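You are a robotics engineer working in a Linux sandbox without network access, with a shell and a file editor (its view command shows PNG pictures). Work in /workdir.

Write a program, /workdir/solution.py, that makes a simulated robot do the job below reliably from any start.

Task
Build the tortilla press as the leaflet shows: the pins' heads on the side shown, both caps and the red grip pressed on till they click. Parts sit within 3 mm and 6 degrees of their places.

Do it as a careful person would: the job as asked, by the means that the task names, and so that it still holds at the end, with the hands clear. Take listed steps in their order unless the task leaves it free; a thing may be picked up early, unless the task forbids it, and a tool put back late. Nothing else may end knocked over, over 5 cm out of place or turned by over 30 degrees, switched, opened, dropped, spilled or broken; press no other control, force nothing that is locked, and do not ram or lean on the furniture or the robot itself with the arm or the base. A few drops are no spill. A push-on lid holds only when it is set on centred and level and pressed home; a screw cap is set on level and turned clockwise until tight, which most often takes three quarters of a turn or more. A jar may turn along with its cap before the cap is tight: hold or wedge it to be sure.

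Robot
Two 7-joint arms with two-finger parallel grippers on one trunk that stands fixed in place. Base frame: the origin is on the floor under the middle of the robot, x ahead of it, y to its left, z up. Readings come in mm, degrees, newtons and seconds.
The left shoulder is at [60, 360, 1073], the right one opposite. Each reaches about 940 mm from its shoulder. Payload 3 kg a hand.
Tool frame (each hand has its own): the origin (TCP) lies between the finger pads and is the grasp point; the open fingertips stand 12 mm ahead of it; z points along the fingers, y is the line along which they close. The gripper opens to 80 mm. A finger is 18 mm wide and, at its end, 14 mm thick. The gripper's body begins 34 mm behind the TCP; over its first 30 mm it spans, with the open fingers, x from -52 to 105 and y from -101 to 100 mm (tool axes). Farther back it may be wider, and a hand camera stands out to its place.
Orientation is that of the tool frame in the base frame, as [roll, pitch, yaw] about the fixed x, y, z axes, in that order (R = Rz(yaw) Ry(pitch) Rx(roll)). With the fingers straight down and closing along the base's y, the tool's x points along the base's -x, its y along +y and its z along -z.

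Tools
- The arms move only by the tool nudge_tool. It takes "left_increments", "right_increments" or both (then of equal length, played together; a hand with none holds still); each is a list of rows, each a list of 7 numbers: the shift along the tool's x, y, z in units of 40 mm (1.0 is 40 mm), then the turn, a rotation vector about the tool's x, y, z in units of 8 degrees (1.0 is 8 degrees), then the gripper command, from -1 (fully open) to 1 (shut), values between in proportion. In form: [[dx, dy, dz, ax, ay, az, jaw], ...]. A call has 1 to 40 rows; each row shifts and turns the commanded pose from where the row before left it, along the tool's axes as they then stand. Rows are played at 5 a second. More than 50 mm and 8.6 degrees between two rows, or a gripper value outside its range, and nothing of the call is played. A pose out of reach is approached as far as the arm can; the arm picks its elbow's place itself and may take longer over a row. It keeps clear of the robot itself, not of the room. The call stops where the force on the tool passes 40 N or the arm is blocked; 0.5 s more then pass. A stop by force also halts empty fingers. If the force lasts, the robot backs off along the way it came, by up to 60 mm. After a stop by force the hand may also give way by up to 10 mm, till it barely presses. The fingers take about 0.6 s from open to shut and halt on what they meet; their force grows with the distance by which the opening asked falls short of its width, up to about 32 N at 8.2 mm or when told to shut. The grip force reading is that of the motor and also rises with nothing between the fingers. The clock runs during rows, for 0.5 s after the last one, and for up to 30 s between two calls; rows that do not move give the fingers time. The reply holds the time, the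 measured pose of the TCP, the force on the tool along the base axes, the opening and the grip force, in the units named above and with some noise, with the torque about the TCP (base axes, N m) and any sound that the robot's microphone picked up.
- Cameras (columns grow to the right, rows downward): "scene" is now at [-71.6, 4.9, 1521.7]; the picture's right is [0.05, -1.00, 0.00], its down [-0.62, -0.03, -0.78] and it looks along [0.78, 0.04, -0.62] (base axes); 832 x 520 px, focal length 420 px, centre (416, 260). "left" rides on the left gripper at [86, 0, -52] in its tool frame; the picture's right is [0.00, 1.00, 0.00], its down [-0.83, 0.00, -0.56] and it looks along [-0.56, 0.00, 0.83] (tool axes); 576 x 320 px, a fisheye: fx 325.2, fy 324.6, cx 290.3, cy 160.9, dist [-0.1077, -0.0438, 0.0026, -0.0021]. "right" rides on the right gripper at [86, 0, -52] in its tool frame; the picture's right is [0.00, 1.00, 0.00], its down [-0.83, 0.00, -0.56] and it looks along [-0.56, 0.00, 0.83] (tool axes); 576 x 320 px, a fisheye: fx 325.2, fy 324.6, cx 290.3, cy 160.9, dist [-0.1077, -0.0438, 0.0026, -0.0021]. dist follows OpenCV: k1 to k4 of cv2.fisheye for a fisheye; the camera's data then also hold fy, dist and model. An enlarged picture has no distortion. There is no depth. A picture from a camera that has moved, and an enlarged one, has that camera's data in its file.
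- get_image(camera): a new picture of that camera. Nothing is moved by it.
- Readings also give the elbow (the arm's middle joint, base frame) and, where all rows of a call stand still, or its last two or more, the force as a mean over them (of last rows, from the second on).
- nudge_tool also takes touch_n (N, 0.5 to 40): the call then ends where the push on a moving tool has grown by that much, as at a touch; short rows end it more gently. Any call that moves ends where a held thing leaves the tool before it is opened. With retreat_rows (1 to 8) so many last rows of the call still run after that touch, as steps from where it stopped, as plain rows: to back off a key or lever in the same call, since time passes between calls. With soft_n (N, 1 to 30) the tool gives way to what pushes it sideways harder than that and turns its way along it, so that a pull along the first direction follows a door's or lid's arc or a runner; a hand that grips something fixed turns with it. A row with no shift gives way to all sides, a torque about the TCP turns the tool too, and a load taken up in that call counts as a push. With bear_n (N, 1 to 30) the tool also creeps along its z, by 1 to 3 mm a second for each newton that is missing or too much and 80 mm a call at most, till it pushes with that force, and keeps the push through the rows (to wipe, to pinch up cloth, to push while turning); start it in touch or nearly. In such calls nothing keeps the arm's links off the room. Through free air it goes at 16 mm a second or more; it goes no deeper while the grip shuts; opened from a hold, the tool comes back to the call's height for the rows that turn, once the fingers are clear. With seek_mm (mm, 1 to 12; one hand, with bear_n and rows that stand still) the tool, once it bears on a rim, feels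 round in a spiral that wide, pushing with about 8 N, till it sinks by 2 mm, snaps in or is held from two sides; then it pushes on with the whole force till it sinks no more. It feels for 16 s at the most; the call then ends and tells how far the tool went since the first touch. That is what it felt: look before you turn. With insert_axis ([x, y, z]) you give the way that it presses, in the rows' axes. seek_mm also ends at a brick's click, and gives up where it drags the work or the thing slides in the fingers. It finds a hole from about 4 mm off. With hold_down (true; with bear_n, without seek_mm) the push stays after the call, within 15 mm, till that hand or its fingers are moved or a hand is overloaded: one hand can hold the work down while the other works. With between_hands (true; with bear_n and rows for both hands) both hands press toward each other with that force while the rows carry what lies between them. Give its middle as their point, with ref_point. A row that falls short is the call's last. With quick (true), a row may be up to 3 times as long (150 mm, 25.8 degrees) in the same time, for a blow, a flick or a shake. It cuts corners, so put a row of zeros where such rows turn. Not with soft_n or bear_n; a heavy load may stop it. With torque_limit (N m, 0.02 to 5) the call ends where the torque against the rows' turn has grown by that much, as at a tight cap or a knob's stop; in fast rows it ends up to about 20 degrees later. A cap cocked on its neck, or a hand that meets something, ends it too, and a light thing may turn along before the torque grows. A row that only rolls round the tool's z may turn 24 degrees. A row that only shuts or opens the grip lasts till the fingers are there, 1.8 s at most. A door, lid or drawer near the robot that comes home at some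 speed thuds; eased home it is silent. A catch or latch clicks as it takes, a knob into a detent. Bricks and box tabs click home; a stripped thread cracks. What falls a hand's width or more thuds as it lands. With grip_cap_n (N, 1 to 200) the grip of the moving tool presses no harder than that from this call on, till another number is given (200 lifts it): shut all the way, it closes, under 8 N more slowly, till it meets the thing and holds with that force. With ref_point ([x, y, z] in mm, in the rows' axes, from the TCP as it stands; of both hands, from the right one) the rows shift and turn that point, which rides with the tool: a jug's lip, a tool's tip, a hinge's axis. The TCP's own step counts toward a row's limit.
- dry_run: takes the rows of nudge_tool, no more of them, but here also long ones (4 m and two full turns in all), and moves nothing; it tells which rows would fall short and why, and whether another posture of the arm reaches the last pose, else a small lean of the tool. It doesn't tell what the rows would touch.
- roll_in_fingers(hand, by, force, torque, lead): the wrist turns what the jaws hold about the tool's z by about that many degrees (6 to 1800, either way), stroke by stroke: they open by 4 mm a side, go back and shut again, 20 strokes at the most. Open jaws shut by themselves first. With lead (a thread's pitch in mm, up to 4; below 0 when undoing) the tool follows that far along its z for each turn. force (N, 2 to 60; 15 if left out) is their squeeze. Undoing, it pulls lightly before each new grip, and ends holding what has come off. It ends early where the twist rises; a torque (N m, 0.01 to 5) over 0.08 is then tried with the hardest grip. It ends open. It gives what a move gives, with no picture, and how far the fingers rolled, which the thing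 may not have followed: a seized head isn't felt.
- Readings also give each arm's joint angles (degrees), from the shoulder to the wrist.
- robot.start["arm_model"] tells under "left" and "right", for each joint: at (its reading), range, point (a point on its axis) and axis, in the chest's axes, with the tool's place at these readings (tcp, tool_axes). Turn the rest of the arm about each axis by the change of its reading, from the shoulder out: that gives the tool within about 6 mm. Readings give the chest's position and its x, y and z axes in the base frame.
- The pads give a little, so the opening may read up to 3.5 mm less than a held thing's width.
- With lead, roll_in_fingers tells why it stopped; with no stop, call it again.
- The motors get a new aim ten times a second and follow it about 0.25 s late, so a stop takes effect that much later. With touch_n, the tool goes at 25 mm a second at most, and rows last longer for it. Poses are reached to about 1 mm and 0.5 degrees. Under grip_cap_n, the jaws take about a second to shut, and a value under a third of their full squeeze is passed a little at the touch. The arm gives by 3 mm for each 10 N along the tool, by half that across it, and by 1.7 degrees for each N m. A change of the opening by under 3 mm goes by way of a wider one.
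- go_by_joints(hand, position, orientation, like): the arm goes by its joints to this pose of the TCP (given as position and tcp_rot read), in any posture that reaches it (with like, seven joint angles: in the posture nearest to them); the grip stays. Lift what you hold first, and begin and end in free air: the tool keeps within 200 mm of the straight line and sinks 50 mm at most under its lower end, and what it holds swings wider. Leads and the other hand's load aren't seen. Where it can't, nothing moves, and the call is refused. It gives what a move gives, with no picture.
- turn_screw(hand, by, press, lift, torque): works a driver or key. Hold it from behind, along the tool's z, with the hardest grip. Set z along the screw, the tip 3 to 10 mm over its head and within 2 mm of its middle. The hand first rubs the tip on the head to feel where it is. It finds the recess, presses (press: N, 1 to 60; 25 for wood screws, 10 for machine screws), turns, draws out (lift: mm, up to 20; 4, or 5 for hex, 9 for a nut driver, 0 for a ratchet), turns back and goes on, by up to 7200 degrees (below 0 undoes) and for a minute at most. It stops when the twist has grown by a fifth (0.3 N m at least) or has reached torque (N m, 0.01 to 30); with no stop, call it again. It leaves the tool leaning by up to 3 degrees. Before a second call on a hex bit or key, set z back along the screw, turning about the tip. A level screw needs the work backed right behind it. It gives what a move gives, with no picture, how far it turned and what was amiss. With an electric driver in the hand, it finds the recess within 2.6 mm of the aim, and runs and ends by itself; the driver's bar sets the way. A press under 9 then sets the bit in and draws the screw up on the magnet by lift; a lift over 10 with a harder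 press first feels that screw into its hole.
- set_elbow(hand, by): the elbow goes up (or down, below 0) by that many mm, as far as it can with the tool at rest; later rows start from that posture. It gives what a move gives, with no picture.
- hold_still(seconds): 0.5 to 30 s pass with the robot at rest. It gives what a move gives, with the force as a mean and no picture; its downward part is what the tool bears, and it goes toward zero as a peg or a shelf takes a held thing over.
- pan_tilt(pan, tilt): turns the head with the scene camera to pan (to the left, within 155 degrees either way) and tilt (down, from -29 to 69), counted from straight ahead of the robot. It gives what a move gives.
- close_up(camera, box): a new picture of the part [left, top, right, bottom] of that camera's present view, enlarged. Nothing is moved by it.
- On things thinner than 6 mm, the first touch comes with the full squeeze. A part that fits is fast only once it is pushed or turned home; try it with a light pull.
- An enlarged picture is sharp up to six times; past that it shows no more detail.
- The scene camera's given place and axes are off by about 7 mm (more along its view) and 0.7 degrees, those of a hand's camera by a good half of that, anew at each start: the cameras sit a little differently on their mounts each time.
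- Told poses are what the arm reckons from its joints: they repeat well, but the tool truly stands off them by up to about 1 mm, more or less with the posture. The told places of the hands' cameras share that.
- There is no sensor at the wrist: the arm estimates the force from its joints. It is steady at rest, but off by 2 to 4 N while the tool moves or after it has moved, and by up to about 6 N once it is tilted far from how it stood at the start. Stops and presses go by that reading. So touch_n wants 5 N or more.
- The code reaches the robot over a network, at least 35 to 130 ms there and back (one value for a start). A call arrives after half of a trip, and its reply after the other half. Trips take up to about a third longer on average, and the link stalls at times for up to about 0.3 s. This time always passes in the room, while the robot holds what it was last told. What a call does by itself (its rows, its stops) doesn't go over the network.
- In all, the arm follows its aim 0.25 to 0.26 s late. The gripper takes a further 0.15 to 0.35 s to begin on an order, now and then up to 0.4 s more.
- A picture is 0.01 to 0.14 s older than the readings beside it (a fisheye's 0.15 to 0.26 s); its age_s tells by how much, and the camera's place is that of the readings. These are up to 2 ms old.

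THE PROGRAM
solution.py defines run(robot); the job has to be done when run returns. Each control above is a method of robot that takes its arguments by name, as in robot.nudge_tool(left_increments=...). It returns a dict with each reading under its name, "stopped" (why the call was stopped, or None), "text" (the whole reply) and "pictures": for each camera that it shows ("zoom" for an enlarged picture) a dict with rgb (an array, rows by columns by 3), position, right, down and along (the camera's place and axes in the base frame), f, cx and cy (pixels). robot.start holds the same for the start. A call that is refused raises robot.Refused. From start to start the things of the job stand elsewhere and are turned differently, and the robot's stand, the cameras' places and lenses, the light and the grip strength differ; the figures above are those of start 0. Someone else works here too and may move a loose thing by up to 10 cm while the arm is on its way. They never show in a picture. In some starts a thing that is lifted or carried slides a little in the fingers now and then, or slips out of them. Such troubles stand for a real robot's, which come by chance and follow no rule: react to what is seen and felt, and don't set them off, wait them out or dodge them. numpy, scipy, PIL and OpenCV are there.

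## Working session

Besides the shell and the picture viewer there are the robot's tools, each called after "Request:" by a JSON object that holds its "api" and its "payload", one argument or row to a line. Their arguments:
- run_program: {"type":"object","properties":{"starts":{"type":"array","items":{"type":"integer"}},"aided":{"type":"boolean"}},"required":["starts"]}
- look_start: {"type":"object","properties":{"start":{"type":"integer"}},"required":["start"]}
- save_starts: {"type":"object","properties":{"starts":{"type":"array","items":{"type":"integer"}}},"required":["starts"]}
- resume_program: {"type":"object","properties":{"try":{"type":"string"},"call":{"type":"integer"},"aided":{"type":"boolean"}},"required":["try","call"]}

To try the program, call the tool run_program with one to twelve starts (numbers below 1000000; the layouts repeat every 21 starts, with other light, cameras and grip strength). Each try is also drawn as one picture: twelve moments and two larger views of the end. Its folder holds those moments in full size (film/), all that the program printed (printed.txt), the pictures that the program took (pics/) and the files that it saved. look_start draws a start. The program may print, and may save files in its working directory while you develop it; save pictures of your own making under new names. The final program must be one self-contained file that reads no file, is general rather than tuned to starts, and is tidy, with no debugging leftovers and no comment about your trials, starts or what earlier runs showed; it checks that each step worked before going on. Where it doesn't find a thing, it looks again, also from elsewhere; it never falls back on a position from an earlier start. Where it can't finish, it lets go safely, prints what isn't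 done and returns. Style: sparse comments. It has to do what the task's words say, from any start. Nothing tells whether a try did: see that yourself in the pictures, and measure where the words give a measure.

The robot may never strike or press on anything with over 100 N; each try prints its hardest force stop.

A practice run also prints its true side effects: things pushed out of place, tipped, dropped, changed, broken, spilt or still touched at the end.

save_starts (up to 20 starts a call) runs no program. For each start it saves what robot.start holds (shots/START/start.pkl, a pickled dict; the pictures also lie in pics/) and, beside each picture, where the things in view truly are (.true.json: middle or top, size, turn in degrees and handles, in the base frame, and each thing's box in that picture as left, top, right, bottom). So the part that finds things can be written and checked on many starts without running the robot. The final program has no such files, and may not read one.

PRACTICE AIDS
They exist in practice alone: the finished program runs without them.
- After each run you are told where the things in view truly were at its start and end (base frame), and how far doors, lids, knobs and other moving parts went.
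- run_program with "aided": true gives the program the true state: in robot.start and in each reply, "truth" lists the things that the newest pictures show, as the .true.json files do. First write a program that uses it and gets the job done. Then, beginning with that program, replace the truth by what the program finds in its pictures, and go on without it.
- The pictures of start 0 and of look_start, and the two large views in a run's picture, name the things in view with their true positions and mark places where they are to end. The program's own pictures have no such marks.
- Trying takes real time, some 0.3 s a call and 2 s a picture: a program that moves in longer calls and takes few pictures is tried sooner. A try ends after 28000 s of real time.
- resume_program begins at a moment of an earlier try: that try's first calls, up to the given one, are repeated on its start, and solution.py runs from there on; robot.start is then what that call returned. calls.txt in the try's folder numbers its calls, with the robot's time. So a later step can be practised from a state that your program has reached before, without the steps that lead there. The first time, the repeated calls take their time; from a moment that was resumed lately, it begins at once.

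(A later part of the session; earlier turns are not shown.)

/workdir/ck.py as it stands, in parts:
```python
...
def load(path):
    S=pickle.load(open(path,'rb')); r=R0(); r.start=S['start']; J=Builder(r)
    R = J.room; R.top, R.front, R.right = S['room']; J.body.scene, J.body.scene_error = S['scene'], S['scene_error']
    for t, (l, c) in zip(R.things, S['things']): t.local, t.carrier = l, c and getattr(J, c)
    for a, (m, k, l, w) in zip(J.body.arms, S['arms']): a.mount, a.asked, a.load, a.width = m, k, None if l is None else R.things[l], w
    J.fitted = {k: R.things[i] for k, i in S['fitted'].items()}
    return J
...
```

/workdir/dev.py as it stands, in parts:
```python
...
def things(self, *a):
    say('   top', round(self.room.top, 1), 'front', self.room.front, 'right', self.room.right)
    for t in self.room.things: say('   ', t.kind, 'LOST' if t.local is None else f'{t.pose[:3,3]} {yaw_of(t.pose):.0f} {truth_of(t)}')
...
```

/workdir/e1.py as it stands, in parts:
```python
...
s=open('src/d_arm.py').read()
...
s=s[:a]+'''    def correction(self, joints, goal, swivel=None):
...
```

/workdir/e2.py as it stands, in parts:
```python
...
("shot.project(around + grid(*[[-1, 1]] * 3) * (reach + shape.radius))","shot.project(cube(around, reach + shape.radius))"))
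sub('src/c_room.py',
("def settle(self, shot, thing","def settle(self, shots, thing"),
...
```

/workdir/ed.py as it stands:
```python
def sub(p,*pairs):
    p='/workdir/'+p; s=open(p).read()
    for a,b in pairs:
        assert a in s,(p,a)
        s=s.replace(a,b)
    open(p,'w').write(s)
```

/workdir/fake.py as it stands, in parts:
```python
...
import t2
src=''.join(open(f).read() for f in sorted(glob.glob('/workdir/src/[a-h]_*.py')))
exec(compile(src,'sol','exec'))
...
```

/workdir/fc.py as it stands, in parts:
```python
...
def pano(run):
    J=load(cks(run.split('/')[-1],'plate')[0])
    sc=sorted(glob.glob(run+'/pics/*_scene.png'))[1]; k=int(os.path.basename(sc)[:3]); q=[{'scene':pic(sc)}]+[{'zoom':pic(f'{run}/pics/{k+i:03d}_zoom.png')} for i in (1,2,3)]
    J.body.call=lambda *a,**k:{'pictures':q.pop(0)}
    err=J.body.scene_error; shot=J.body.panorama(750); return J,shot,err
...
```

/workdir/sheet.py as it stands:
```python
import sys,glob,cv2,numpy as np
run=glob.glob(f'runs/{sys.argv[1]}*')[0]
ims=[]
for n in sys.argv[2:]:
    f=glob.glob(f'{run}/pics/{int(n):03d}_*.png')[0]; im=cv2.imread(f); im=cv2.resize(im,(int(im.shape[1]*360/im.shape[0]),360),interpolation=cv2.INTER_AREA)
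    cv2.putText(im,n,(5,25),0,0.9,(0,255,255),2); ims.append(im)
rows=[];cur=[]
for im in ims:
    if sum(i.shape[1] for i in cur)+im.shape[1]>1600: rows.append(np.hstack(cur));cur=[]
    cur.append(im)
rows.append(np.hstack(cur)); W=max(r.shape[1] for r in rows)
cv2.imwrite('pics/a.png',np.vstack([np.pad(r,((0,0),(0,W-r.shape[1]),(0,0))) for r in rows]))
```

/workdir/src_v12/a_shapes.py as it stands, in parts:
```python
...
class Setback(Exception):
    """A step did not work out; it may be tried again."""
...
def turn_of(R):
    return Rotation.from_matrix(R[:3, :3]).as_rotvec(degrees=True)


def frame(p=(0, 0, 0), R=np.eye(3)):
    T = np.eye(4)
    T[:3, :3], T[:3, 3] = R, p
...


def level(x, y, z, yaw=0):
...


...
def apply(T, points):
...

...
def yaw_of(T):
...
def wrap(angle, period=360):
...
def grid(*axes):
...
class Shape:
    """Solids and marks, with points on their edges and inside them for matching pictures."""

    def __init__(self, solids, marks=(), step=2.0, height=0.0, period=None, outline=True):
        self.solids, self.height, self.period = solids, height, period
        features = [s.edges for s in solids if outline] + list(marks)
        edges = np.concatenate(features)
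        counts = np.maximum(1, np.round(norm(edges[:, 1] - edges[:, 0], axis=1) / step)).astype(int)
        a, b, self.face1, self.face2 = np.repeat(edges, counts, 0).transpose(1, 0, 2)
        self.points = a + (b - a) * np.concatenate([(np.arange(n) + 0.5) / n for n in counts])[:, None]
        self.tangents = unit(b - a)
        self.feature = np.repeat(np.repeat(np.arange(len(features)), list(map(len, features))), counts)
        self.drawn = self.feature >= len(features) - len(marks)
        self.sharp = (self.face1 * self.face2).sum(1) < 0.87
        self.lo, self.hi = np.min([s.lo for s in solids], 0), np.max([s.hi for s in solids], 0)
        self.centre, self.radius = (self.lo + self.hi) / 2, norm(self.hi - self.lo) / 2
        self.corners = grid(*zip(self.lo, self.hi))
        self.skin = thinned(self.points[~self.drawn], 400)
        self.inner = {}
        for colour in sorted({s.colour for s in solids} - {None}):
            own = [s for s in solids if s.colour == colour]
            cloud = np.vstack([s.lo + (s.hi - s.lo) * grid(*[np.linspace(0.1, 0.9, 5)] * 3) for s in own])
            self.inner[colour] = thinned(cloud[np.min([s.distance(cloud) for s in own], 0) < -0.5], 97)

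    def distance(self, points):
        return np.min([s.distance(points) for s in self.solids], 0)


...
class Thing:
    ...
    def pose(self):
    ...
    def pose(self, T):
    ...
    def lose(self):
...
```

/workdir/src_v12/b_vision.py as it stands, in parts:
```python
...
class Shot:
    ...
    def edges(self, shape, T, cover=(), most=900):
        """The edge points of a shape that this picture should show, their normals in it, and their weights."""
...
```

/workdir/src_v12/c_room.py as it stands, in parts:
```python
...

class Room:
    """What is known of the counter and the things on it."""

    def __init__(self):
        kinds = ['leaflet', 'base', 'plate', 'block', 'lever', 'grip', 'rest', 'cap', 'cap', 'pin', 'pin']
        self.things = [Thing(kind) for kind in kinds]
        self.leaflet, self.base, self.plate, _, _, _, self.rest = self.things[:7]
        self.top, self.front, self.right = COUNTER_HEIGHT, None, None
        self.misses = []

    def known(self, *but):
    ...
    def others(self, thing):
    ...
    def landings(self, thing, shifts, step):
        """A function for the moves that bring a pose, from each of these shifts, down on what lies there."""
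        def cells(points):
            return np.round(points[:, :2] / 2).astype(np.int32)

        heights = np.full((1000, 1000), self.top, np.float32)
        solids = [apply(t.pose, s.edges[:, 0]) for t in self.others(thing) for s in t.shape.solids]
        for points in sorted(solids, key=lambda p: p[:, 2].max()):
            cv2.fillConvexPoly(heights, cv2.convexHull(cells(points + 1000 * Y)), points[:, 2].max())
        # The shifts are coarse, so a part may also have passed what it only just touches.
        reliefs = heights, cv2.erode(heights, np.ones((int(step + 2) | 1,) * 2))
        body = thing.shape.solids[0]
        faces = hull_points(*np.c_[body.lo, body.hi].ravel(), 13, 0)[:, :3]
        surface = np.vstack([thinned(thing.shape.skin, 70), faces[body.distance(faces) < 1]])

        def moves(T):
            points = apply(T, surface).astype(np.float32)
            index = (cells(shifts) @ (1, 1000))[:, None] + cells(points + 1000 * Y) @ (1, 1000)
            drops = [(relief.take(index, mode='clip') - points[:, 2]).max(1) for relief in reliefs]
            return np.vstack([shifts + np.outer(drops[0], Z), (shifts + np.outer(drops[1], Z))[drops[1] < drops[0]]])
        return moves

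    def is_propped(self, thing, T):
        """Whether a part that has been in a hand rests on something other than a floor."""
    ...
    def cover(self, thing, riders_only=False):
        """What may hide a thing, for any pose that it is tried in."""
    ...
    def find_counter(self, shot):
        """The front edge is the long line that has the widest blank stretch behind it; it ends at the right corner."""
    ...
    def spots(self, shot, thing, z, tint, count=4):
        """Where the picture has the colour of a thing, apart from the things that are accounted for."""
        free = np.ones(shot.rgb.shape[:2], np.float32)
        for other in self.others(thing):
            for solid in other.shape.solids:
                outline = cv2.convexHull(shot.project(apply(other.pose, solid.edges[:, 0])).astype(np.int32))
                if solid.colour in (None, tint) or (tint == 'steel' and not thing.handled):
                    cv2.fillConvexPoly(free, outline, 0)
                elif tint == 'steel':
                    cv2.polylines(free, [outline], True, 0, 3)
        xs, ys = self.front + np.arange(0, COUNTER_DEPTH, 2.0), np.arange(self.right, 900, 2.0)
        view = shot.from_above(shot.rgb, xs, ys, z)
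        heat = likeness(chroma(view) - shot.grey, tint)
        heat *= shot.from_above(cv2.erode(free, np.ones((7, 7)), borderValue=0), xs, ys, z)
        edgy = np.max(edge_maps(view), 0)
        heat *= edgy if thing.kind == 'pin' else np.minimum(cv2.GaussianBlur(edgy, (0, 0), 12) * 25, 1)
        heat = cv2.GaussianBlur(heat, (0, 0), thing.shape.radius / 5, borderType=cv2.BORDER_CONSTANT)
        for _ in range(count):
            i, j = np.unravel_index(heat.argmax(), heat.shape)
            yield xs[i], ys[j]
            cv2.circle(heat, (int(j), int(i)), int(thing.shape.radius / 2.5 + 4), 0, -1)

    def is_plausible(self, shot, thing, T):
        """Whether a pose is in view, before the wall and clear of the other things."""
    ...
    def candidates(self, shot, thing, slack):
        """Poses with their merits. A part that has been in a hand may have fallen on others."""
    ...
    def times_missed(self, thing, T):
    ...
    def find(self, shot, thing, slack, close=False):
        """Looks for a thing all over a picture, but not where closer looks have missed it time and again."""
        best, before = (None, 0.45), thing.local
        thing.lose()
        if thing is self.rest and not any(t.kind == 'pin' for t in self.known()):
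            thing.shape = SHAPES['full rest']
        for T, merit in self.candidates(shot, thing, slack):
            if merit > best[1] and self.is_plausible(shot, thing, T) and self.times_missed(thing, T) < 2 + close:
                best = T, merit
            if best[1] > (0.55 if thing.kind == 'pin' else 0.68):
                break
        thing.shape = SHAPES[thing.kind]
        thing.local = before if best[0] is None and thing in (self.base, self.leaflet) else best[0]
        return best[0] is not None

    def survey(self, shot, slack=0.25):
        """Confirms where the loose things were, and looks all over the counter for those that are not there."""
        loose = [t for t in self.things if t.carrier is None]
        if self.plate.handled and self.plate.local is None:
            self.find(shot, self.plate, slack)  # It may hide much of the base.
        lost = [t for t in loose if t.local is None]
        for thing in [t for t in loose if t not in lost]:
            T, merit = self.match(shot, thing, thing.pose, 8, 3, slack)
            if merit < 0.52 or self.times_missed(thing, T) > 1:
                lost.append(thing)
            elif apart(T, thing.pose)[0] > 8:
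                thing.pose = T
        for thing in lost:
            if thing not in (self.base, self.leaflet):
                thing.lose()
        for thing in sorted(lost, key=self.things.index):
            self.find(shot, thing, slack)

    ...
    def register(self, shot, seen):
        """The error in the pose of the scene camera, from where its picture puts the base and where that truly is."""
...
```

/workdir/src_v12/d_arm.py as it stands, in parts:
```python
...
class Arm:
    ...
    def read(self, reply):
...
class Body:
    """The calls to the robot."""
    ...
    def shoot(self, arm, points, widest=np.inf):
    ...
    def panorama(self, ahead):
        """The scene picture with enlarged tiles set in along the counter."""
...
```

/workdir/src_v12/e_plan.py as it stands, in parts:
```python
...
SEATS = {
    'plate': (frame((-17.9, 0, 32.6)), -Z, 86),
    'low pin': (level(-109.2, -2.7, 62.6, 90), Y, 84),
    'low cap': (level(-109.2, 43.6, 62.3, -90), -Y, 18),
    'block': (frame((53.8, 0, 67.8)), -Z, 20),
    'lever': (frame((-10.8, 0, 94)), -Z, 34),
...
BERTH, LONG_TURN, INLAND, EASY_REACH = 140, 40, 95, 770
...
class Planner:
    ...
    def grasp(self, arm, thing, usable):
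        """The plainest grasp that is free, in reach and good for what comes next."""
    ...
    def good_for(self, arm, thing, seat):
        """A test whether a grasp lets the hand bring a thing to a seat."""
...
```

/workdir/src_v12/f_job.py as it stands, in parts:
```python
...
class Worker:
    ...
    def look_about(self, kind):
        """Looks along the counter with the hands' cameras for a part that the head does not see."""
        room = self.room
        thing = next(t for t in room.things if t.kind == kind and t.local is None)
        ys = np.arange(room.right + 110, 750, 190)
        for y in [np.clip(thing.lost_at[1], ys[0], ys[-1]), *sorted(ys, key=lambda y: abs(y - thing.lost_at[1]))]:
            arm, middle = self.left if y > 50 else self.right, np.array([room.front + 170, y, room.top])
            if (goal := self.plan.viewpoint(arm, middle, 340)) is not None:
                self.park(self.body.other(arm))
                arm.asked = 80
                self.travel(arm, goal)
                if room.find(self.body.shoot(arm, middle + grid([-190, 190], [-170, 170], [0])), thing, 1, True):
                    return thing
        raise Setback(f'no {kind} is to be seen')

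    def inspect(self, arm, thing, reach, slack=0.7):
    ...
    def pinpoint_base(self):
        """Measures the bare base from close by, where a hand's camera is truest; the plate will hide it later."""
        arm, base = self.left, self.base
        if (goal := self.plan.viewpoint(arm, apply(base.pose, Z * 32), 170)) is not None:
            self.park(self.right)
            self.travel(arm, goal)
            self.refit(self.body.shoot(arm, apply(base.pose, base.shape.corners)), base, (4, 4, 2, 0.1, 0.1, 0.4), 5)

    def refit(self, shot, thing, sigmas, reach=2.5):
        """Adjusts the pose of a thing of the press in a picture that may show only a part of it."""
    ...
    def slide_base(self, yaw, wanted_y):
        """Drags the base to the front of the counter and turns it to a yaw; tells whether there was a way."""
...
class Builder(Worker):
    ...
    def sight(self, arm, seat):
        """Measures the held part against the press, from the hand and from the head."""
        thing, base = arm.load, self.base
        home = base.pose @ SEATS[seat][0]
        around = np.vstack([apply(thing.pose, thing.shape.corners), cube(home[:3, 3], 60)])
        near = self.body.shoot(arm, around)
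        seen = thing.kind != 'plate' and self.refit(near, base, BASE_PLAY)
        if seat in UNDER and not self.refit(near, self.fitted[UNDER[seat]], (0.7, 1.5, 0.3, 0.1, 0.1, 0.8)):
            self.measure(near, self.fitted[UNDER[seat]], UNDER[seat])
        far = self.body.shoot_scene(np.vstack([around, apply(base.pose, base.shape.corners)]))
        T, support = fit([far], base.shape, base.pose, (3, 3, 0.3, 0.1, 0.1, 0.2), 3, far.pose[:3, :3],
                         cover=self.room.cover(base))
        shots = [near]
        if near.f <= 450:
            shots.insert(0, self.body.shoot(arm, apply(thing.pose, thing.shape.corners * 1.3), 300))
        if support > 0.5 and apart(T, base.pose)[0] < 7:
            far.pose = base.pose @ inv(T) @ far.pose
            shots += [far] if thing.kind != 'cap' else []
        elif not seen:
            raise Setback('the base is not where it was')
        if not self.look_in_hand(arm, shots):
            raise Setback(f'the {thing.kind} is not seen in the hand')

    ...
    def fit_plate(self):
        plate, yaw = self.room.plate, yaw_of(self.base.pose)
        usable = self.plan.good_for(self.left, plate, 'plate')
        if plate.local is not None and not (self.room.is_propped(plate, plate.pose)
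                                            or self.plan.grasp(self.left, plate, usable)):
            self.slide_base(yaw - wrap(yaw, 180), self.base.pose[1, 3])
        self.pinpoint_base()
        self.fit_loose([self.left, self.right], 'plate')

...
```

View /workdir/pics/a.png

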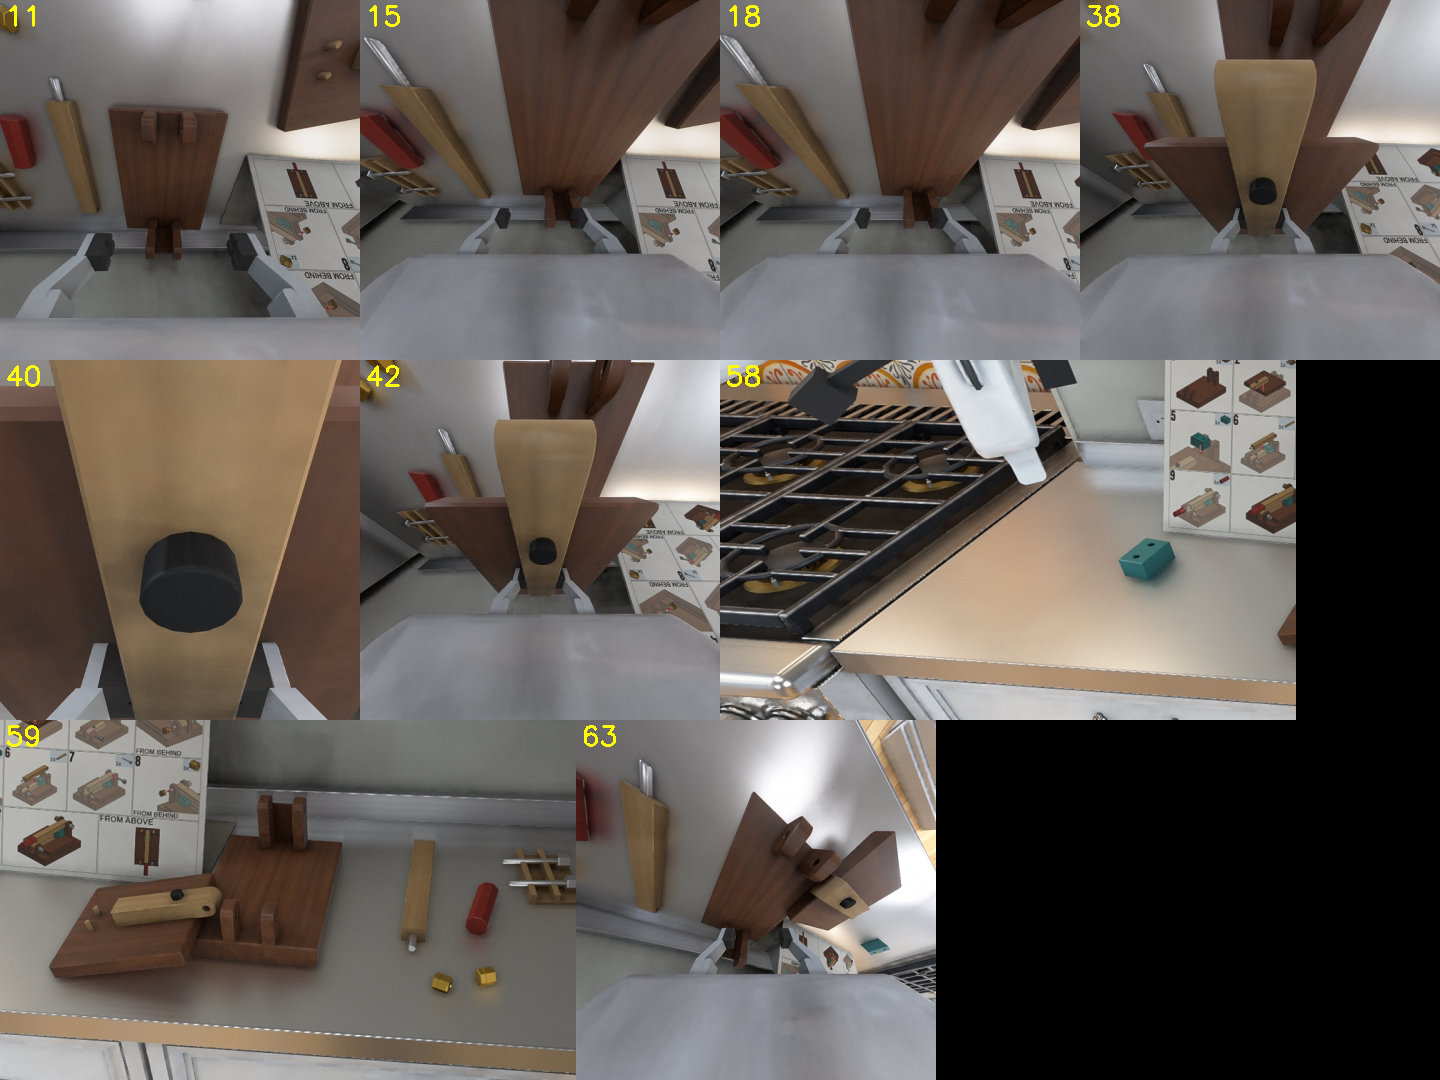

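```bash
cd /workdir && cat > rp.py <<'E'
import glob,sys,json,os,pickle,time
exec(''.join(open(f).read() for f in sorted(glob.glob('/workdir/src/[a-h]_*.py'))))
np.set_printoptions(precision=1,suppress=True,linewidth=200)
def pic(path):
    d=json.load(open(path[:-4]+'.json')); d={k:(np.array(v) if isinstance(v,list) else v) for k,v in d.items()}
    if 'f' not in d: d['f']=d.get('focal') or d.get('fx')
    d['rgb']=cv2.imread(path)[...,::-1].copy(); return d
def pano(run,k,err=np.eye(4),ahead=750):
    B=Body.__new__(Body); q=[{'scene':pic(f'{run}/pics/{k:03d}_scene.png')}]+[{'zoom':pic(f'{run}/pics/{k+i:03d}_zoom.png')} for i in (1,2,3)]
    B.call=lambda *a,**k:{'pictures':q.pop(0)}; B.scene_error=err
    return B.panorama(ahead)
def first(run,base):
    shot=pano(run,5); room=Room(); room.find_counter(shot); room.find(shot,room.leaflet,10); room.find(shot,room.base,10)
    seen=room.base.pose; room.base.pose=level(*seen[:2,3],915,yaw_of(seen)); c=apply(room.base.pose,room.base.shape.centre)
    room.base.pose=level(base[0],base[1],915,base[2] if abs(wrap(base[2]-yaw_of(seen)))>1.5 else yaw_of(seen))
    err=room.register(shot,frame(seen[:3,3],room.base.pose[:3,:3])); shot.pose=shot.pose@err; room.find_counter(shot); room.find(shot,room.leaflet,2); room.survey(shot)
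    return room,err
def show(room):
    print('  '+' | '.join(f"{t.kind} {'LOST' if t.local is None else apply(t.pose,t.shape.centre).round().astype(int).tolist()}" for t in room.things))
def seat(room,thing,name):
    thing.carrier=room.base; thing.local=SEATS[name][0]
_c=Room.candidates
def cand(self,shot,thing,slack):
    for T,m in _c(self,shot,thing,slack):
        if LOUD: print('    cand',thing.kind,apply(T,thing.shape.centre),f'{yaw_of(T):.0f} m {m:.2f}',self.is_plausible(shot,thing,T),f'vis {visible(self,shot,thing,T):.2f}')
        yield T,m
def visible(room,shot,thing,T):
    a=shot.edges(thing.shape,T,room.cover(thing)(T))[2].sum(); b=shot.edges(thing.shape,T,())[2].sum()
    return a/(b+1e-9)
Room.candidates=cand; LOUD=False
E
grep -n "def edges" -A32 src/b_vision.py | cut -d- -f2-; grep -n "class Thing" -A32 src/*.py | cut -d- -f3-; grep -n "'leaflet'" -A3 src/a_shapes.py; sed -n 196,207p src/b_vision.py
```

```text
78:    def edges(self, shape, T, cover=(), most=900):
        """The edge points of a shape that this picture should show, their normals in it, and their weights."""
        rays = unit(apply(inv(T), self.pose[:3, 3]) - shape.points)
        a, b = (shape.face1 * rays).sum(1), (shape.face2 * rays).sum(1)
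        outline = (a > 0) != (b > 0)
        shown = outline | ((shape.sharp | shape.drawn) & (np.minimum(a, b) > 0.12))
        index = np.flatnonzero(shown & self.inside(self.project(apply(T, shape.points))))
        sizes = np.bincount(shape.feature[index])
        # Small features get more than their share of the points: they tell one end from the other.
        share = 1.3 * most / np.sqrt(sizes[shape.feature[index]]) / max(np.sqrt(sizes).sum(), 1)
        index = index[np.diff(np.cumsum(np.minimum(share, 1)).astype(int), prepend=0) > 0]
        if len(shape.skin):
            index = index[~self.hidden(apply(T, shape.points[index]), [(shape, T), *self.screen, *cover])]
        points = apply(T, shape.points[index])
        along = unit(self.project(points + 0.01 * shape.tangents[index] @ T[:3, :3].T) - self.project(points))
        return shape.points[index], along[:, ::-1] * [1, -1], np.where(outline | shape.drawn, 1, 0.4)[index]

    def steps(self, pixels, normals, reach):
        """Offsets and heights of the five strongest changes along each normal."""
        k = np.arange(-reach - 2, reach + 3)
        line = pixels[:, None] + k[:, None] * normals[:, None]
        sideways = (normals[:, ::-1] * [1, -1])[:, None]
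        profile = np.mean([self.sample(self.smooth, line + o * sideways) for o in (-2, -1, 0, 1, 2)], 0)
        change = norm(profile[:, 2:] - profile[:, :-2], axis=-1)
        a, b, c = change[:, :-2], change[:, 1:-1], change[:, 2:]
        heights = np.where((b > a) & (b >= c), b, 0)
        offsets = k[2:-2] + 0.5 * (a - c) / np.minimum(a - 2 * b + c, -1e-6)
        best = np.argsort(-heights, 1)[:, :5]
        return np.take_along_axis(offsets, best, 1), np.take_along_axis(heights, best, 1)


class Matcher:
    """Scores many poses of a shape against the edges and colours in a part of a picture."""
src/a_shapes.py:281:class Thing:
    """A part or a piece of the room. It lies loose, or goes along with its carrier: a hand or the base."""

    def __init__(self, kind):
        self.kind, self.shape = kind, SHAPES[kind]
        self.carrier = self.local = None
        self.handled, self.lost_at = False, np.zeros(3)

    @property
    def pose(self):
        return self.local if self.carrier is None else self.carrier.pose @ self.local

    @pose.setter
    def pose(self, T):
        self.local = T if self.carrier is None else inv(self.carrier.pose) @ T

    def attach(self, carrier):
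        T = self.pose
        self.carrier = carrier
        self.pose = T

    def lose(self):
        if self.local is not None:
            self.lost_at = self.pose[:3, 3]
        self.carrier = self.local = None
275:    'pin': Shape(pin_solids(), (), 1, 9.5, 60), 'leaflet': leaflet_shape(), 'rest': Shape(rest_solids()),
276-    'full rest': Shape(rest_solids() + pin_solids(-28, 14.7) + pin_solids(28, 14.7)),
277-    'stub': Shape([Solid(disc(9.8), 0, -127, -100)], (), 1),
278-}
                error, merit = errors[np.arange(len(now)), merits.argmax(1)], merits.max(1)
                slope = np.c_[normals * shot.f, -((now - shot.centre) * normals).sum(1)] @ R.T
                slope /= ((world - shot.pose[:3, 3]) @ R[:, 2])[:, None]
                J = np.c_[slope, np.radians(np.cross(world - hub, slope))]
                w = 0.3 * merit * weights / blur ** 2
                H, g = H + J.T @ (J * w[:, None]), g + J.T @ (w * error)
                hits = (np.clip(heights / 0.1, 0, 1) * (heights > 0.03) * (abs(errors) < tolerance)).max(1)
                shares.append((np.average(hits, weights=weights), min(weights.sum(), 60)))
            move = np.linalg.solve(H, g)
            T = shifted(turned(T, move[3:], hub), move[:3])
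    found, counts = np.transpose(shares)
    return T, np.average(found, weights=counts)
```

```bash
cd /workdir && cat > rp1.py <<'E'
exec(open('rp.py').read())
run='runs/056_start146'
room,err=first(run,(810,34,2)); show(room)
room.base.pose=level(641,83,915,-3); seat(room,room.plate,'plate')
far=max((t for t in room.things if t.kind=='pin'),key=lambda t:t.pose[0,3]); far.handled=True; far.lose()
LOUD=True; t0=time.time()
for T,m in room.candidates(pano(run,107,err),far,0.25): pass
print(time.time()-t0)
E
python3 rp1.py; ls runs/056_start137/pics | grep scene.png | tr '\n' ' '
```

```text
  leaflet [888, 378, 1049] | base [810, 34, 971] | plate [632, 274, 940] | block [571, 543, 930] | lever [717, -99, 926] | grip [579, -195, 929] | rest [731, -288, 924] | cap [667, -374, 924] | cap [596, -277, 925] | pin [760, -284, 930] | pin [708, -266, 930]
    cand pin [ 965.3 -430.6  922.3] 84 m 0.41 True vis 1.00
    cand pin [ 902.1 -484.7  922.3] -28 m 0.56 True vis 1.00
    cand pin [ 876.7  154.3 1185.8] 11 m 0.48 True vis 1.00
    cand pin [ 751.  -288.7  934.9] 66 m 0.70 True vis 0.96
    cand pin [ 702.9 -264.6  933.1] 68 m 0.70 False vis 0.95
    cand pin [969.3 136.8 922.5] -77 m 0.59 False vis 0.73
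    cand pin [ 964.  -347.8  922.4] -81 m 0.43 True vis 1.00
    cand pin [514.1 899.9 922.4] 86 m 0.59 True vis 1.00
    cand pin [ 966.7 -190.6  922.4] -86 m 0.48 True vis 1.00
    cand pin [ 934.  -453.3  935.8] -11 m 0.46 True vis 1.00
    cand pin [ 860.6 -463.4  950.5] 153 m 0.53 True vis 1.00
41.67616391181946
000_scene.png 005_scene.png 043_scene.png 324_scene.png 333_scene.png 342_scene.png 392_scene.png 465_scene.png 
```

```bash
cd /workdir && grep -n "def places" -A42 src/e_plan.py | cut -d- -f2-; grep -n "def viewpoint" -A16 src/e_plan.py | cut -d- -f2-; grep -n "lost_at" src/*.py; for s in 123 126 128 131 132 134; do echo $s; grep -h "Setback" runs/05[12]_start$s/printed.txt | grep -v "left the tool" ; done
```

```text
207:    def places(self, thing, near, *arms):
        """Free poses for a thing on the counter; first those near a point, off the edge and in easy reach."""
        room, stance = self.room, stances(thing.kind)[0]

        def cost(spot):
            stretch = max(0, *(norm(spot - arm.hubs[0, :2]) - EASY_REACH for arm in arms))
            return norm(spot - near[:2]) + 3 * max(0, room.front + INLAND - spot[0]) + 8 * stretch

        for x, y in sorted(grid(room.front + np.arange(45, 240, 25), np.arange(-400, 600, 25)), key=cost):
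            for yaw in (0, -45, -90, 45, 90, 135, -135, 180):
                T = level(x, y, room.top, yaw) @ stance
                points = apply(T, thing.shape.skin)
                if points[:, 0].min() > room.front + 22 and points[:, 1].min() > room.right + 30 and all(
                        t.shape.distance(apply(inv(t.pose), points)).min() > 24 for t in room.known(thing)):
                    yield T

    def layings(self, thing, held, width, place):
        """Poses of the hand that leave a thing in a place. One that was standing is let go on an edge, to tip over."""
        def steepest(flips, count):
            return sorted((flat @ frame(R=flip) @ inv(held) for flip in flips), key=lambda T: T[2, 2])[:count]

        flat, period = level(*place[:3, 3], yaw_of(place)), thing.shape.period
        lean, tipping = (43, 49) if thing.kind == 'lever' else (36, 31)
        if period:
            tools = steepest(rot(np.outer(np.arange(0, 360, period), X)), 0 if width == SHAFT else 2)
            tools += steepest(rot(np.outer(np.arange(0, 360, 10), X)), 2)
        else:
            tools = steepest([np.eye(3)] + FLIPS.get(thing.kind, []), 2)
        for tool in tools:
            erect = swing(tool[:3, 2], -Z)
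            if norm(erect) < lean + tipping:
                tool = turned(tool, unit(erect) * max(0, norm(erect) - lean), place[:3, 3])
                lowest = apply(tool @ held, thing.shape.points)[:, 2].min()
                if thing.kind == 'lever':
                    lowest = min(lowest, (apply(tool, PALM[:, :3])[:, 2] - PALM[:, 3]).min() - 2)
                yield shifted(tool, Z * (self.room.top - lowest))

    def setting_down(self, arm, thing, held, width, place):
        return next((T for T in self.layings(thing, held, width, place) if self.reaches(arm, backed(T, 50))
                     and self.fits(arm, shifted(T, Z), (width, width + 9), [thing])), None)

    def dropping(self, arm, place):
        """A pose of the hand that brings what it holds, however that lies, close above a place; or None."""
128:    def viewpoint(self, arm, point, distance):
        for tilt, heading in itertools.product((0, 12, 24), (180, 150, 210, 120, 240)):
            R = pointing(heading, tilt)
            tool = frame(point - R @ apply(MOUNT, Z * distance), R)
            if self.reaches(arm, tool) and self.hand_gap(tool, 80) > 25:
                return tool
        return None

    def grasps(self, thing):
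        """Ways to take a thing as it lies, the plainest first; each comes as a list of ever shallower grasps."""
        T, options = thing.pose, []
        liked = {'pin': 12, 'cap': 12}.get(thing.kind, 0)
        for rank, (point, axis, width, rises) in enumerate(HOLDS[thing.kind]):
            if axis is not None:
                closings = [T[:3, :3] @ axis]
            elif abs(T[2, 0]) < 0.75:
                closings = [unit(np.cross(Z, T[:3, 0]))]
src/a_shapes.py:287:        self.handled, self.lost_at = False, np.zeros(3)
src/a_shapes.py:304:            self.lost_at = self.pose[:3, 3]
src/f_job.py:76:        for y in [np.clip(thing.lost_at[1], ys[0], ys[-1]), *sorted(ys, key=lambda y: abs(y - thing.lost_at[1]))]:
123
Setback: the base is not where it was.
Setback: the plate is held badly.
Setback: the plate is held badly.
126
Setback: the block is not where it was.
128
Setback: the lever is not where it was.
131
Setback: the plate is not where it was.
132
Setback: the base is not where it was.
Setback: the cap is not where it was.
134
Setback: the base met something.
Setback: the lever is not where it was.
```

```bash
cd /workdir && python3 - <<'E'
from ed import sub
sub('src/a_shapes.py',
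("        self.handled, self.lost_at = False, np.zeros(3)\n","        self.handled, self.last_at = False, np.zeros(3)\n"),
("""        self.carrier = carrier
        self.pose = T
""","""        self.carrier, self.last_at = carrier, T[:3, 3]
        self.pose = T
"""),
("""        if self.local is not None:
            self.lost_at = self.pose[:3, 3]
""","""        if self.local is not None and (self.carrier or not self.handled):
            self.last_at = self.pose[:3, 3]
"""))
sub('src/c_room.py',
("        self.misses = []\n","        self.misses, self.base_strayed = [], False\n"),
("""        solids = [apply(t.pose, s.edges[:, 0]) for t in self.others(thing) for s in t.shape.solids]
""","""        solids = [apply(t.pose, s.edges[:, 0]) for t in self.others(thing) for s in t.shape.solids
                  if t is not self.leaflet]
"""),
("""                if solid.colour in (None, tint) or (tint == 'steel' and not thing.handled):
""","""                if other is self.leaflet or solid.colour in (None, tint) or (tint == 'steel' and not thing.handled):
"""),
("""        heat = cv2.GaussianBlur(heat, (0, 0), thing.shape.radius / 5, borderType=cv2.BORDER_CONSTANT)
""","""        heat = cv2.GaussianBlur(heat, (0, 0), thing.shape.radius / 5, borderType=cv2.BORDER_CONSTANT)
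        heat *= 1 - 0.7 * remoteness(thing, grid(xs, ys)).reshape(heat.shape)
"""),
("""class Room:
""","""def remoteness(thing, points):
    \"\"\"From 0 to 1, how unlikely it is that a part that has left a hand has come as far as these points.\"\"\"
    return thing.handled * np.clip(norm(points[..., :2] - thing.last_at[:2], axis=-1) / 250 - 0.4, 0, 1)


class Room:
"""),
("""        best, before = (None, 0.45), thing.local
""","""        best, before = (None, 0), thing.local
"""),
("""            if merit > best[1] and self.is_plausible(shot, thing, T) and self.times_missed(thing, T) < 2 + close:
                best = T, merit
            if best[1] > (0.55 if thing.kind == 'pin' else 0.68):
                break
""","""            rank = merit - 0.12 * remoteness(thing, T[:3, 3]) if merit > 0.45 else 0
            if rank > best[1] and self.is_plausible(shot, thing, T) and self.times_missed(thing, T) < 2 + close:
                best = T, rank
            if best[1] > (0.55 if thing.kind == 'pin' and not thing.handled else 0.68):
                break
"""),
("""        loose = [t for t in self.things if t.carrier is None]
""","""        loose, self.base_strayed = [t for t in self.things if t.carrier is None], False
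"""))
sub('src/e_plan.py',
("""            return norm(spot - near[:2]) + 3 * max(0, room.front + INLAND - spot[0]) + 8 * stretch
""","""            risk = room.base_strayed * max(0, thing.shape.radius + 200 - norm(spot - room.base.pose[:2, 3]))
            return norm(spot - near[:2]) + 3 * max(0, room.front + INLAND - spot[0]) + 8 * stretch + 5 * risk
"""))
sub('src/f_job.py',
("""        for y in [np.clip(thing.lost_at[1], ys[0], ys[-1]), *sorted(ys, key=lambda y: abs(y - thing.lost_at[1]))]:
""","""        for y in [np.clip(thing.last_at[1], ys[0], ys[-1]), *sorted(ys, key=lambda y: abs(y - thing.last_at[1]))]:
"""),
("""        raise Setback(f'no {kind} is to be seen')
""","""        thing.handled = True  # It may lie on other things.
        raise Setback(f'no {kind} is to be seen')
"""),
("""apply(base.pose, Z * 32), 170)) is not None:""","""apply(base.pose, Z * 32), 178)) is not None:"""),
("""            self.refit(self.body.shoot(arm, apply(base.pose, base.shape.corners)), base, (4, 4, 2, 0.1, 0.1, 0.4), 5)
""","""            shot = self.body.shoot(arm, apply(base.pose, base.shape.corners))
            if not self.refit(shot, base, (4, 4, 2, 0.1, 0.1, 0.4), 5):
                raise Setback('the base is not where it was')
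"""),
("""        elif not seen:
            raise Setback""","""        elif not seen:
            self.room.base_strayed = True
            raise Setback"""))
E
grep -n "^def grid" -A4 src/a_shapes.py; sed -n '/^def leaflet_shape/,/^$/p' src/a_shapes.py; grep -h "fit pinpoint\|fit refit base" runs/055*/printed.txt | head -12
```

```text
73:def grid(*axes):
74-    return np.stack(np.meshgrid(*axes, indexing='ij'), -1).reshape(-1, len(axes))
75-
76-
77-def spread(reach, step):
def leaflet_shape():
    def on_face(y, z):
        return [z * 148 / 265 - 0.1, y, z]
    face = unit(np.array([-265, 0, 148.0]))
    lines = [mark(on_face(-201, z), on_face(202, z), face) for z in (8, 85, 162, 238)]
    lines += [mark(on_face(y, 85), on_face(y, 238), face) for y in (-201, -100, 0.5, 101, 202)]
    return Shape([Solid(np.array([[0, 0], [193, 0], [148, 265.0]]), 1, -210, 210)], lines, 5)

[16 25s]   fit refit base [16] 0.85 moved [-0.8 -0.2  1.6] [-0.1  0.1  0. ]
[42 77s]   fit refit base [42] 0.85 moved [-1.   0.   1.1] [-0.1  0.3  0.5]
[67 134s]   fit refit base [67] 0.86 moved [-0.7  0.  -0.4] [-0.   0.1 -0.5]
[14 17s]   fit refit base [14] 0.87 moved [-0.1 -0.1 -0.2] [-0.  -0.1 -0.1]
[16 24s]   fit refit base [16] 0.89 moved [ 0.2 -0.2  0.6] [-0.  0.  0.]
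[40 75s]   fit refit base [40] 0.88 moved [ 0.1 -0.  -0.4] [-0.1  0.1  0.1]
[14 16s]   fit refit base [14] 0.80 moved [1.  0.  0.9] [-0.2 -0.   0.2]
[16 27s]   fit refit base [16] 0.82 moved [-0.2  0.1  0.1] [-0.   0.  -0.2]
[47 94s]   fit refit base [47] 0.80 moved [-0.6 -0.6 -0.2] [ 0.   0.  -0.1]
[16 26s]   fit refit base [16] 0.83 moved [ 0.9 -0.2  1.2] [-0.1 -0.2 -0.2]
[44 86s]   fit refit base [44] 0.84 moved [ 0.5 -0.2  0.7] [-0.1 -0.1 -0.2]
[68 134s]   fit refit base [68] 0.82 moved [ 0.5  0.1 -0.1] [-0. -0.  0.]
```

```bash
cd /workdir && python3 - <<'E'
from ed import sub
sub('src/f_job.py',
("""        usable = self.plan.good_for(self.left, plate, 'plate')
        if plate.local is not None and not (self.room.is_propped(plate, plate.pose)
                                            or self.plan.grasp(self.left, plate, usable)):
            self.slide_base(yaw - wrap(yaw, 180), self.base.pose[1, 3])
        self.pinpoint_base()
""","""        if plate.local is not None and not plate.handled:
            if not self.plan.grasp(self.left, plate, self.plan.good_for(self.left, plate, 'plate')):
                self.slide_base(yaw - wrap(yaw, 180), self.base.pose[1, 3])
            self.pinpoint_base()
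"""))
E
cat > rp1.py <<'E'
exec(open('rp.py').read())
run='runs/056_start146'
room,err=first(run,(810,34,2)); show(room)
room.base.pose=level(641,83,915,-3); seat(room,room.plate,'plate')
far=max((t for t in room.things if t.kind=='pin'),key=lambda t:t.pose[0,3]); far.handled=True; far.last_at=far.pose[:3,3]+(-20,30,0); far.lose()
LOUD=True; t0=time.time()
room.survey(pano(run,107,err)); show(room)
print(time.time()-t0)
E
cat > rp2.py <<'E'
exec(open('rp.py').read())
run='runs/056_start143'
room,err=first(run,(811,135,-2)); show(room)
room.plate.pose=level(640,320,915,90); room.plate.last_at=room.plate.pose[:3,3]
LOUD=True; t0=time.time()
room.survey(pano(run,57,err)); show(room)
room.plate.handled=True
room.survey(pano(run,87,err)); show(room); print(turn_of(room.plate.pose))
print(time.time()-t0)
E
(python3 rp1.py > o1.txt 2>&1 & python3 rp2.py > o2.txt 2>&1; wait; cat o1.txt o2.txt); python3 sheet.py 056_start137 326 327 335 336 344 345
```

```text
  leaflet [888, 378, 1049] | base [810, 34, 971] | plate [632, 274, 940] | block [571, 543, 930] | lever [717, -99, 926] | grip [579, -195, 929] | rest [731, -288, 924] | cap [667, -374, 924] | cap [596, -277, 925] | pin [760, -284, 930] | pin [708, -266, 930]
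    cand pin [ 900.7 -484.3  922.5] -27 m 0.52 True vis 1.00
    cand pin [ 965.3 -430.6  922.3] 84 m 0.41 True vis 1.00
    cand pin [ 965.5 -218.4  922.3] -84 m 0.43 True vis 1.00
    cand pin [ 751.  -288.7  934.9] 66 m 0.70 True vis 0.96
  leaflet [888, 378, 1049] | base [641, 83, 971] | plate [623, 84, 973] | block [571, 543, 930] | lever [717, -99, 926] | grip [579, -195, 929] | rest [731, -288, 924] | cap [667, -374, 924] | cap [596, -277, 925] | pin [751, -289, 935] | pin [708, -266, 930]
4.300807237625122
  leaflet [875, 490, 1047] | base [811, 135, 971] | plate [609, 403, 940] | block [696, 673, 930] | lever [777, -26, 926] | grip [742, -112, 929] | rest [838, -212, 923] | cap [609, -110, 924] | cap [591, -58, 924] | pin [864, -197, 930] | pin [809, -203, 930]
    cand base [737.9 177.7 971.2] -2 m 0.69 True vis 1.00
    cand plate [667.1 341.5 940. ] 107 m 0.49 False vis 0.87
    cand plate [667.1 341.5 940. ] 107 m 0.49 False vis 0.87
    cand plate [612.9 284.  940. ] -43 m 0.22 False vis 0.72
    cand plate [671.7 326.1 940. ] 107 m 0.48 False vis 0.84
  leaflet [875, 490, 1047] | base [738, 178, 971] | plate LOST | block [696, 673, 930] | lever [777, -26, 926] | grip [742, -112, 929] | rest [838, -212, 923] | cap [609, -110, 924] | cap [591, -58, 924] | pin [864, -197, 930] | pin [809, -203, 930]
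    cand plate [636.1 307.3 968.8] 104 m 0.48 True vis 0.94
    cand plate [634.5 316.7 968. ] 98 m 0.49 True vis 0.98
    cand plate [635.1 316.2 967.6] 101 m 0.48 True vis 0.97
    cand plate [648.9 251.6 972.1] -73 m 0.35 True vis 0.97
    cand plate [635.9 307.2 969. ] 104 m 0.48 True vis 0.93
    cand plate [621.8 338.6 971.1] 105 m 0.32 True vis 1.00
    cand plate [666.9 341.6 940. ] 107 m 0.49 False vis 0.87
    cand plate [666.9 341.6 940. ] 107 m 0.49 False vis 0.87
    cand plate [640.9 238.7 940.3] 16 m 0.26 False vis 0.78
    cand plate [671.6 326.1 940. ] 107 m 0.48 False vis 0.85
    cand plate [643.7 323.2 960. ] 90 m 0.78 True vis 1.00
  leaflet [875, 490, 1047] | base [738, 178, 971] | plate [644, 323, 960] | block [696, 673, 930] | lever [777, -26, 926] | grip [742, -112, 929] | rest [838, -212, 923] | cap [609, -110, 924] | cap [591, -58, 924] | pin [864, -197, 930] | pin [809, -203, 930]
[-9.8  9.4 90. ]
37.366249084472656
```

View /workdir/pics/a.png

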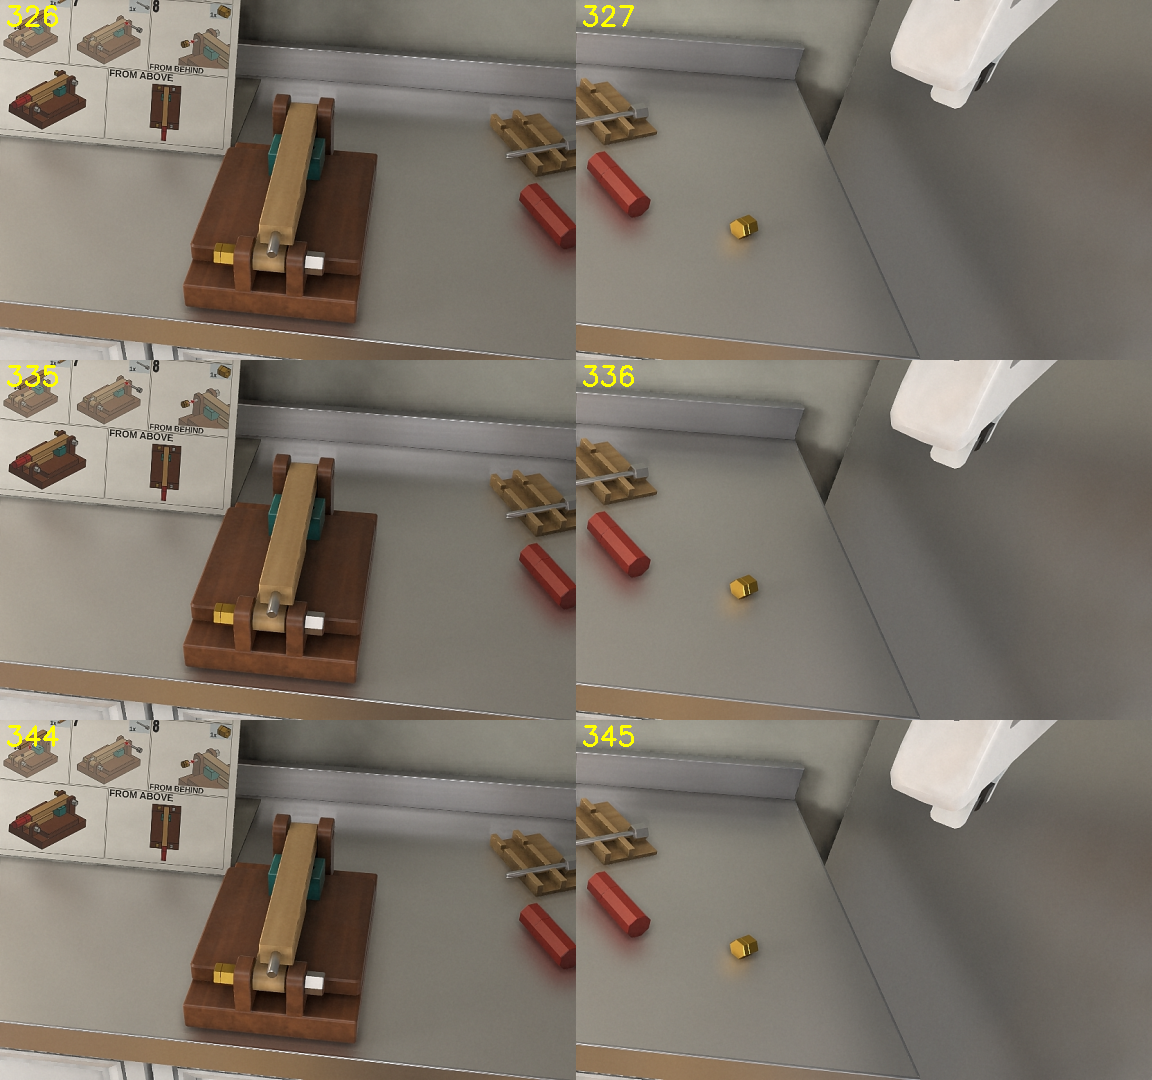

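```bash
cd /workdir && head -40 fl2.py | cut -c1-220; echo ------; head -20 fl1.py | cut -c1-220; echo -----; cat ck.py | cut -c1-200; ls runs | wc -l; for r in runs/*; do if grep -q "left the tool\|slipped" $r/printed.txt 2>/dev/null && ls $r/ck_* >/dev/null 2>&1; then echo -n "$(basename $r) "; fi; done
```

```text
import sys
from vf import *
kind=sys.argv[1]
shape=SHAPES[kind]
for run in sorted(sum((glob.glob(f'runs/{p}_*') for p in sys.argv[2:]),[])):
    try: F=fits(run)
    except Exception: continue
    last={}
    for f in F:
        if f['kind']==kind and f['sigmas'][0]==10: last[f['shots'][0]['n']]=f
    out=[]
    for n,f in list(last.items())[:(4 if kind=='pin' else 1)]:
        try: shots=[load_shot(run,d) for d in f['shots']]
        except KeyError: continue
        room=Room(); thing=Thing(kind); room.cover=lambda t,r=False:(lambda T:[(shp(a),b) for a,b in f['cover']])
        U=f['U']
        a=room.match(shots[0],thing,U,14,14,0.7)
        b=room.match(shots[0],thing,turned(U,Z*180,apply(U,shape.centre)),25,14,0.7)
        s=f'{n} m {a[1]:.2f}/{b[1]:.2f}'
        if len(shots)>1: s+=' s %.2f/%.2f'%tuple(room.settle(shots,thing,T,1.5,0.7)[1] for T in (a[0],b[0]))+' off %.0f'%(inv(U)@b[0])[0,3]
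        out.append(s)
    print(run[5:],*out,sep=' | ',flush=True)
------
import sys
sys.argv=sys.argv[:1]+sys.argv[1:]
from vf import *
import vf
kind=sys.argv[1]
shape=SHAPES[kind]
hub={'lever':14,'plate':15,'base':0,'pin':0}[kind]
for run in sorted(sum((glob.glob(f'runs/{p}_*') for p in sys.argv[2:]),[])):
    try: F=fits(run)
    except Exception: continue
    last={}
    for f in F:
        if f['kind']==kind and f['sigmas'][0]==10: last[f['shots'][0]['n']]=f
    out=[]
    for n,f in list(last.items())[:4]:
        shots=[load_shot(run,d) for d in f['shots']]
        cover=lambda T:[(shp(a),b) for a,b in f['cover']]
        U=f['U']
        a=fit(shots,shape,U,f['sigmas'],1.5,cover=cover)[1]
        V=U@frame((2*hub,0,0),rot(Z*180))
-----
import sys,pickle,glob,time
src=''.join(open(f).read() for f in sorted(glob.glob('/workdir/src/[a-h]_*.py')))
exec(compile(src,'sol','exec'))
np.set_printoptions(precision=1, suppress=True, linewidth=200)
class R0:
    class Refused(Exception): pass
def load(path):
    S=pickle.load(open(path,'rb')); r=R0(); r.start=S['start']; J=Builder(r)
    R = J.room; R.top, R.front, R.right = S['room']; J.body.scene, J.body.scene_error = S['scene'], S['scene_error']
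    for t, (l, c) in zip(R.things, S['things']): t.local, t.carrier = l, c and getattr(J, c)
    for a, (m, k, l, w) in zip(J.body.arms, S['arms']): a.mount, a.asked, a.load, a.width = m, k, None if l is None else R.things[l], w
    J.fitted = {k: R.things[i] for k, i in S['fitted'].items()}
    return J
def cks(run,seat): return sorted(glob.glob(f'/workdir/runs/{run}*/ck_{seat}_*.pkl'),key=lambda p:int(p.split('_')[-1][:-4]))
def desc(T):
    z=T[:3,2]; x=T[:3,0]; y=T[:3,1]
    return 'h%.0f t%.0f l%.0f'%(np.degrees(np.arctan2(y[0],-y[1]))+0,np.degrees(np.arcsin(-x[2]/max(np.hypot(x[2],z[2]),1e-9))),np.degrees(np.arcsin(y[2])))
244
016_start0 019_start0 020_start30 021_start22 021_start23 021_start25 021_start27 021_start32 021_start35 021_start39 022_start26 022_start33 022_start37 022_start39 022_start43 022_start45 022_start49 022_start53 026_start45 027_start43 028_start26 029_start44 029_start47 029_start48 029_start54 029_start55 029_start56 032_start45 032_start55 032_start61 032_start64 032_start67 032_start69 034_start61 034_start67 034_start70 034_start71 034_start73 034_start77 039_start81 039_start84 039_start86 040_start93 040_start94 040_start98 040_start99 042_start1 042_start107 042_start2 042_start3 042_start4 042_start5 042_start6 042_start7 042_start8 042_start9 043_start10 043_start2 043_start5 043_start7 043_start8 043_start9 044_start1 044_start107 044_start11 044_start12 044_start3 044_start4 045_start13 045_start14 045_start15 045_start7 046_start15 046_start16 046_start17 046_start18 047_start0 047_start15 047_start19 047_start2 047_start5 047_start8 048_start2 053_start129 
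```

```bash
cd /workdir && grep -v "match\|fit " runs/045_start13/printed.txt | grep -n -m1 -B6 -A40 "left the tool" | cut -c1-170; ls runs/045_start13 runs/045_start13/pics | grep -v "zoom\|json" | tr '\n' ' '
```

```text
runs/045_start13: calls.txt ck_plate_12.pkl ck_plate_51.pkl film film.png fits.pkl moves.pkl pics printed.txt solution.py  runs/045_start13/pics: 000_left.png 000_right.png 000_scene.png 005_scene.png 059_scene.png 
```

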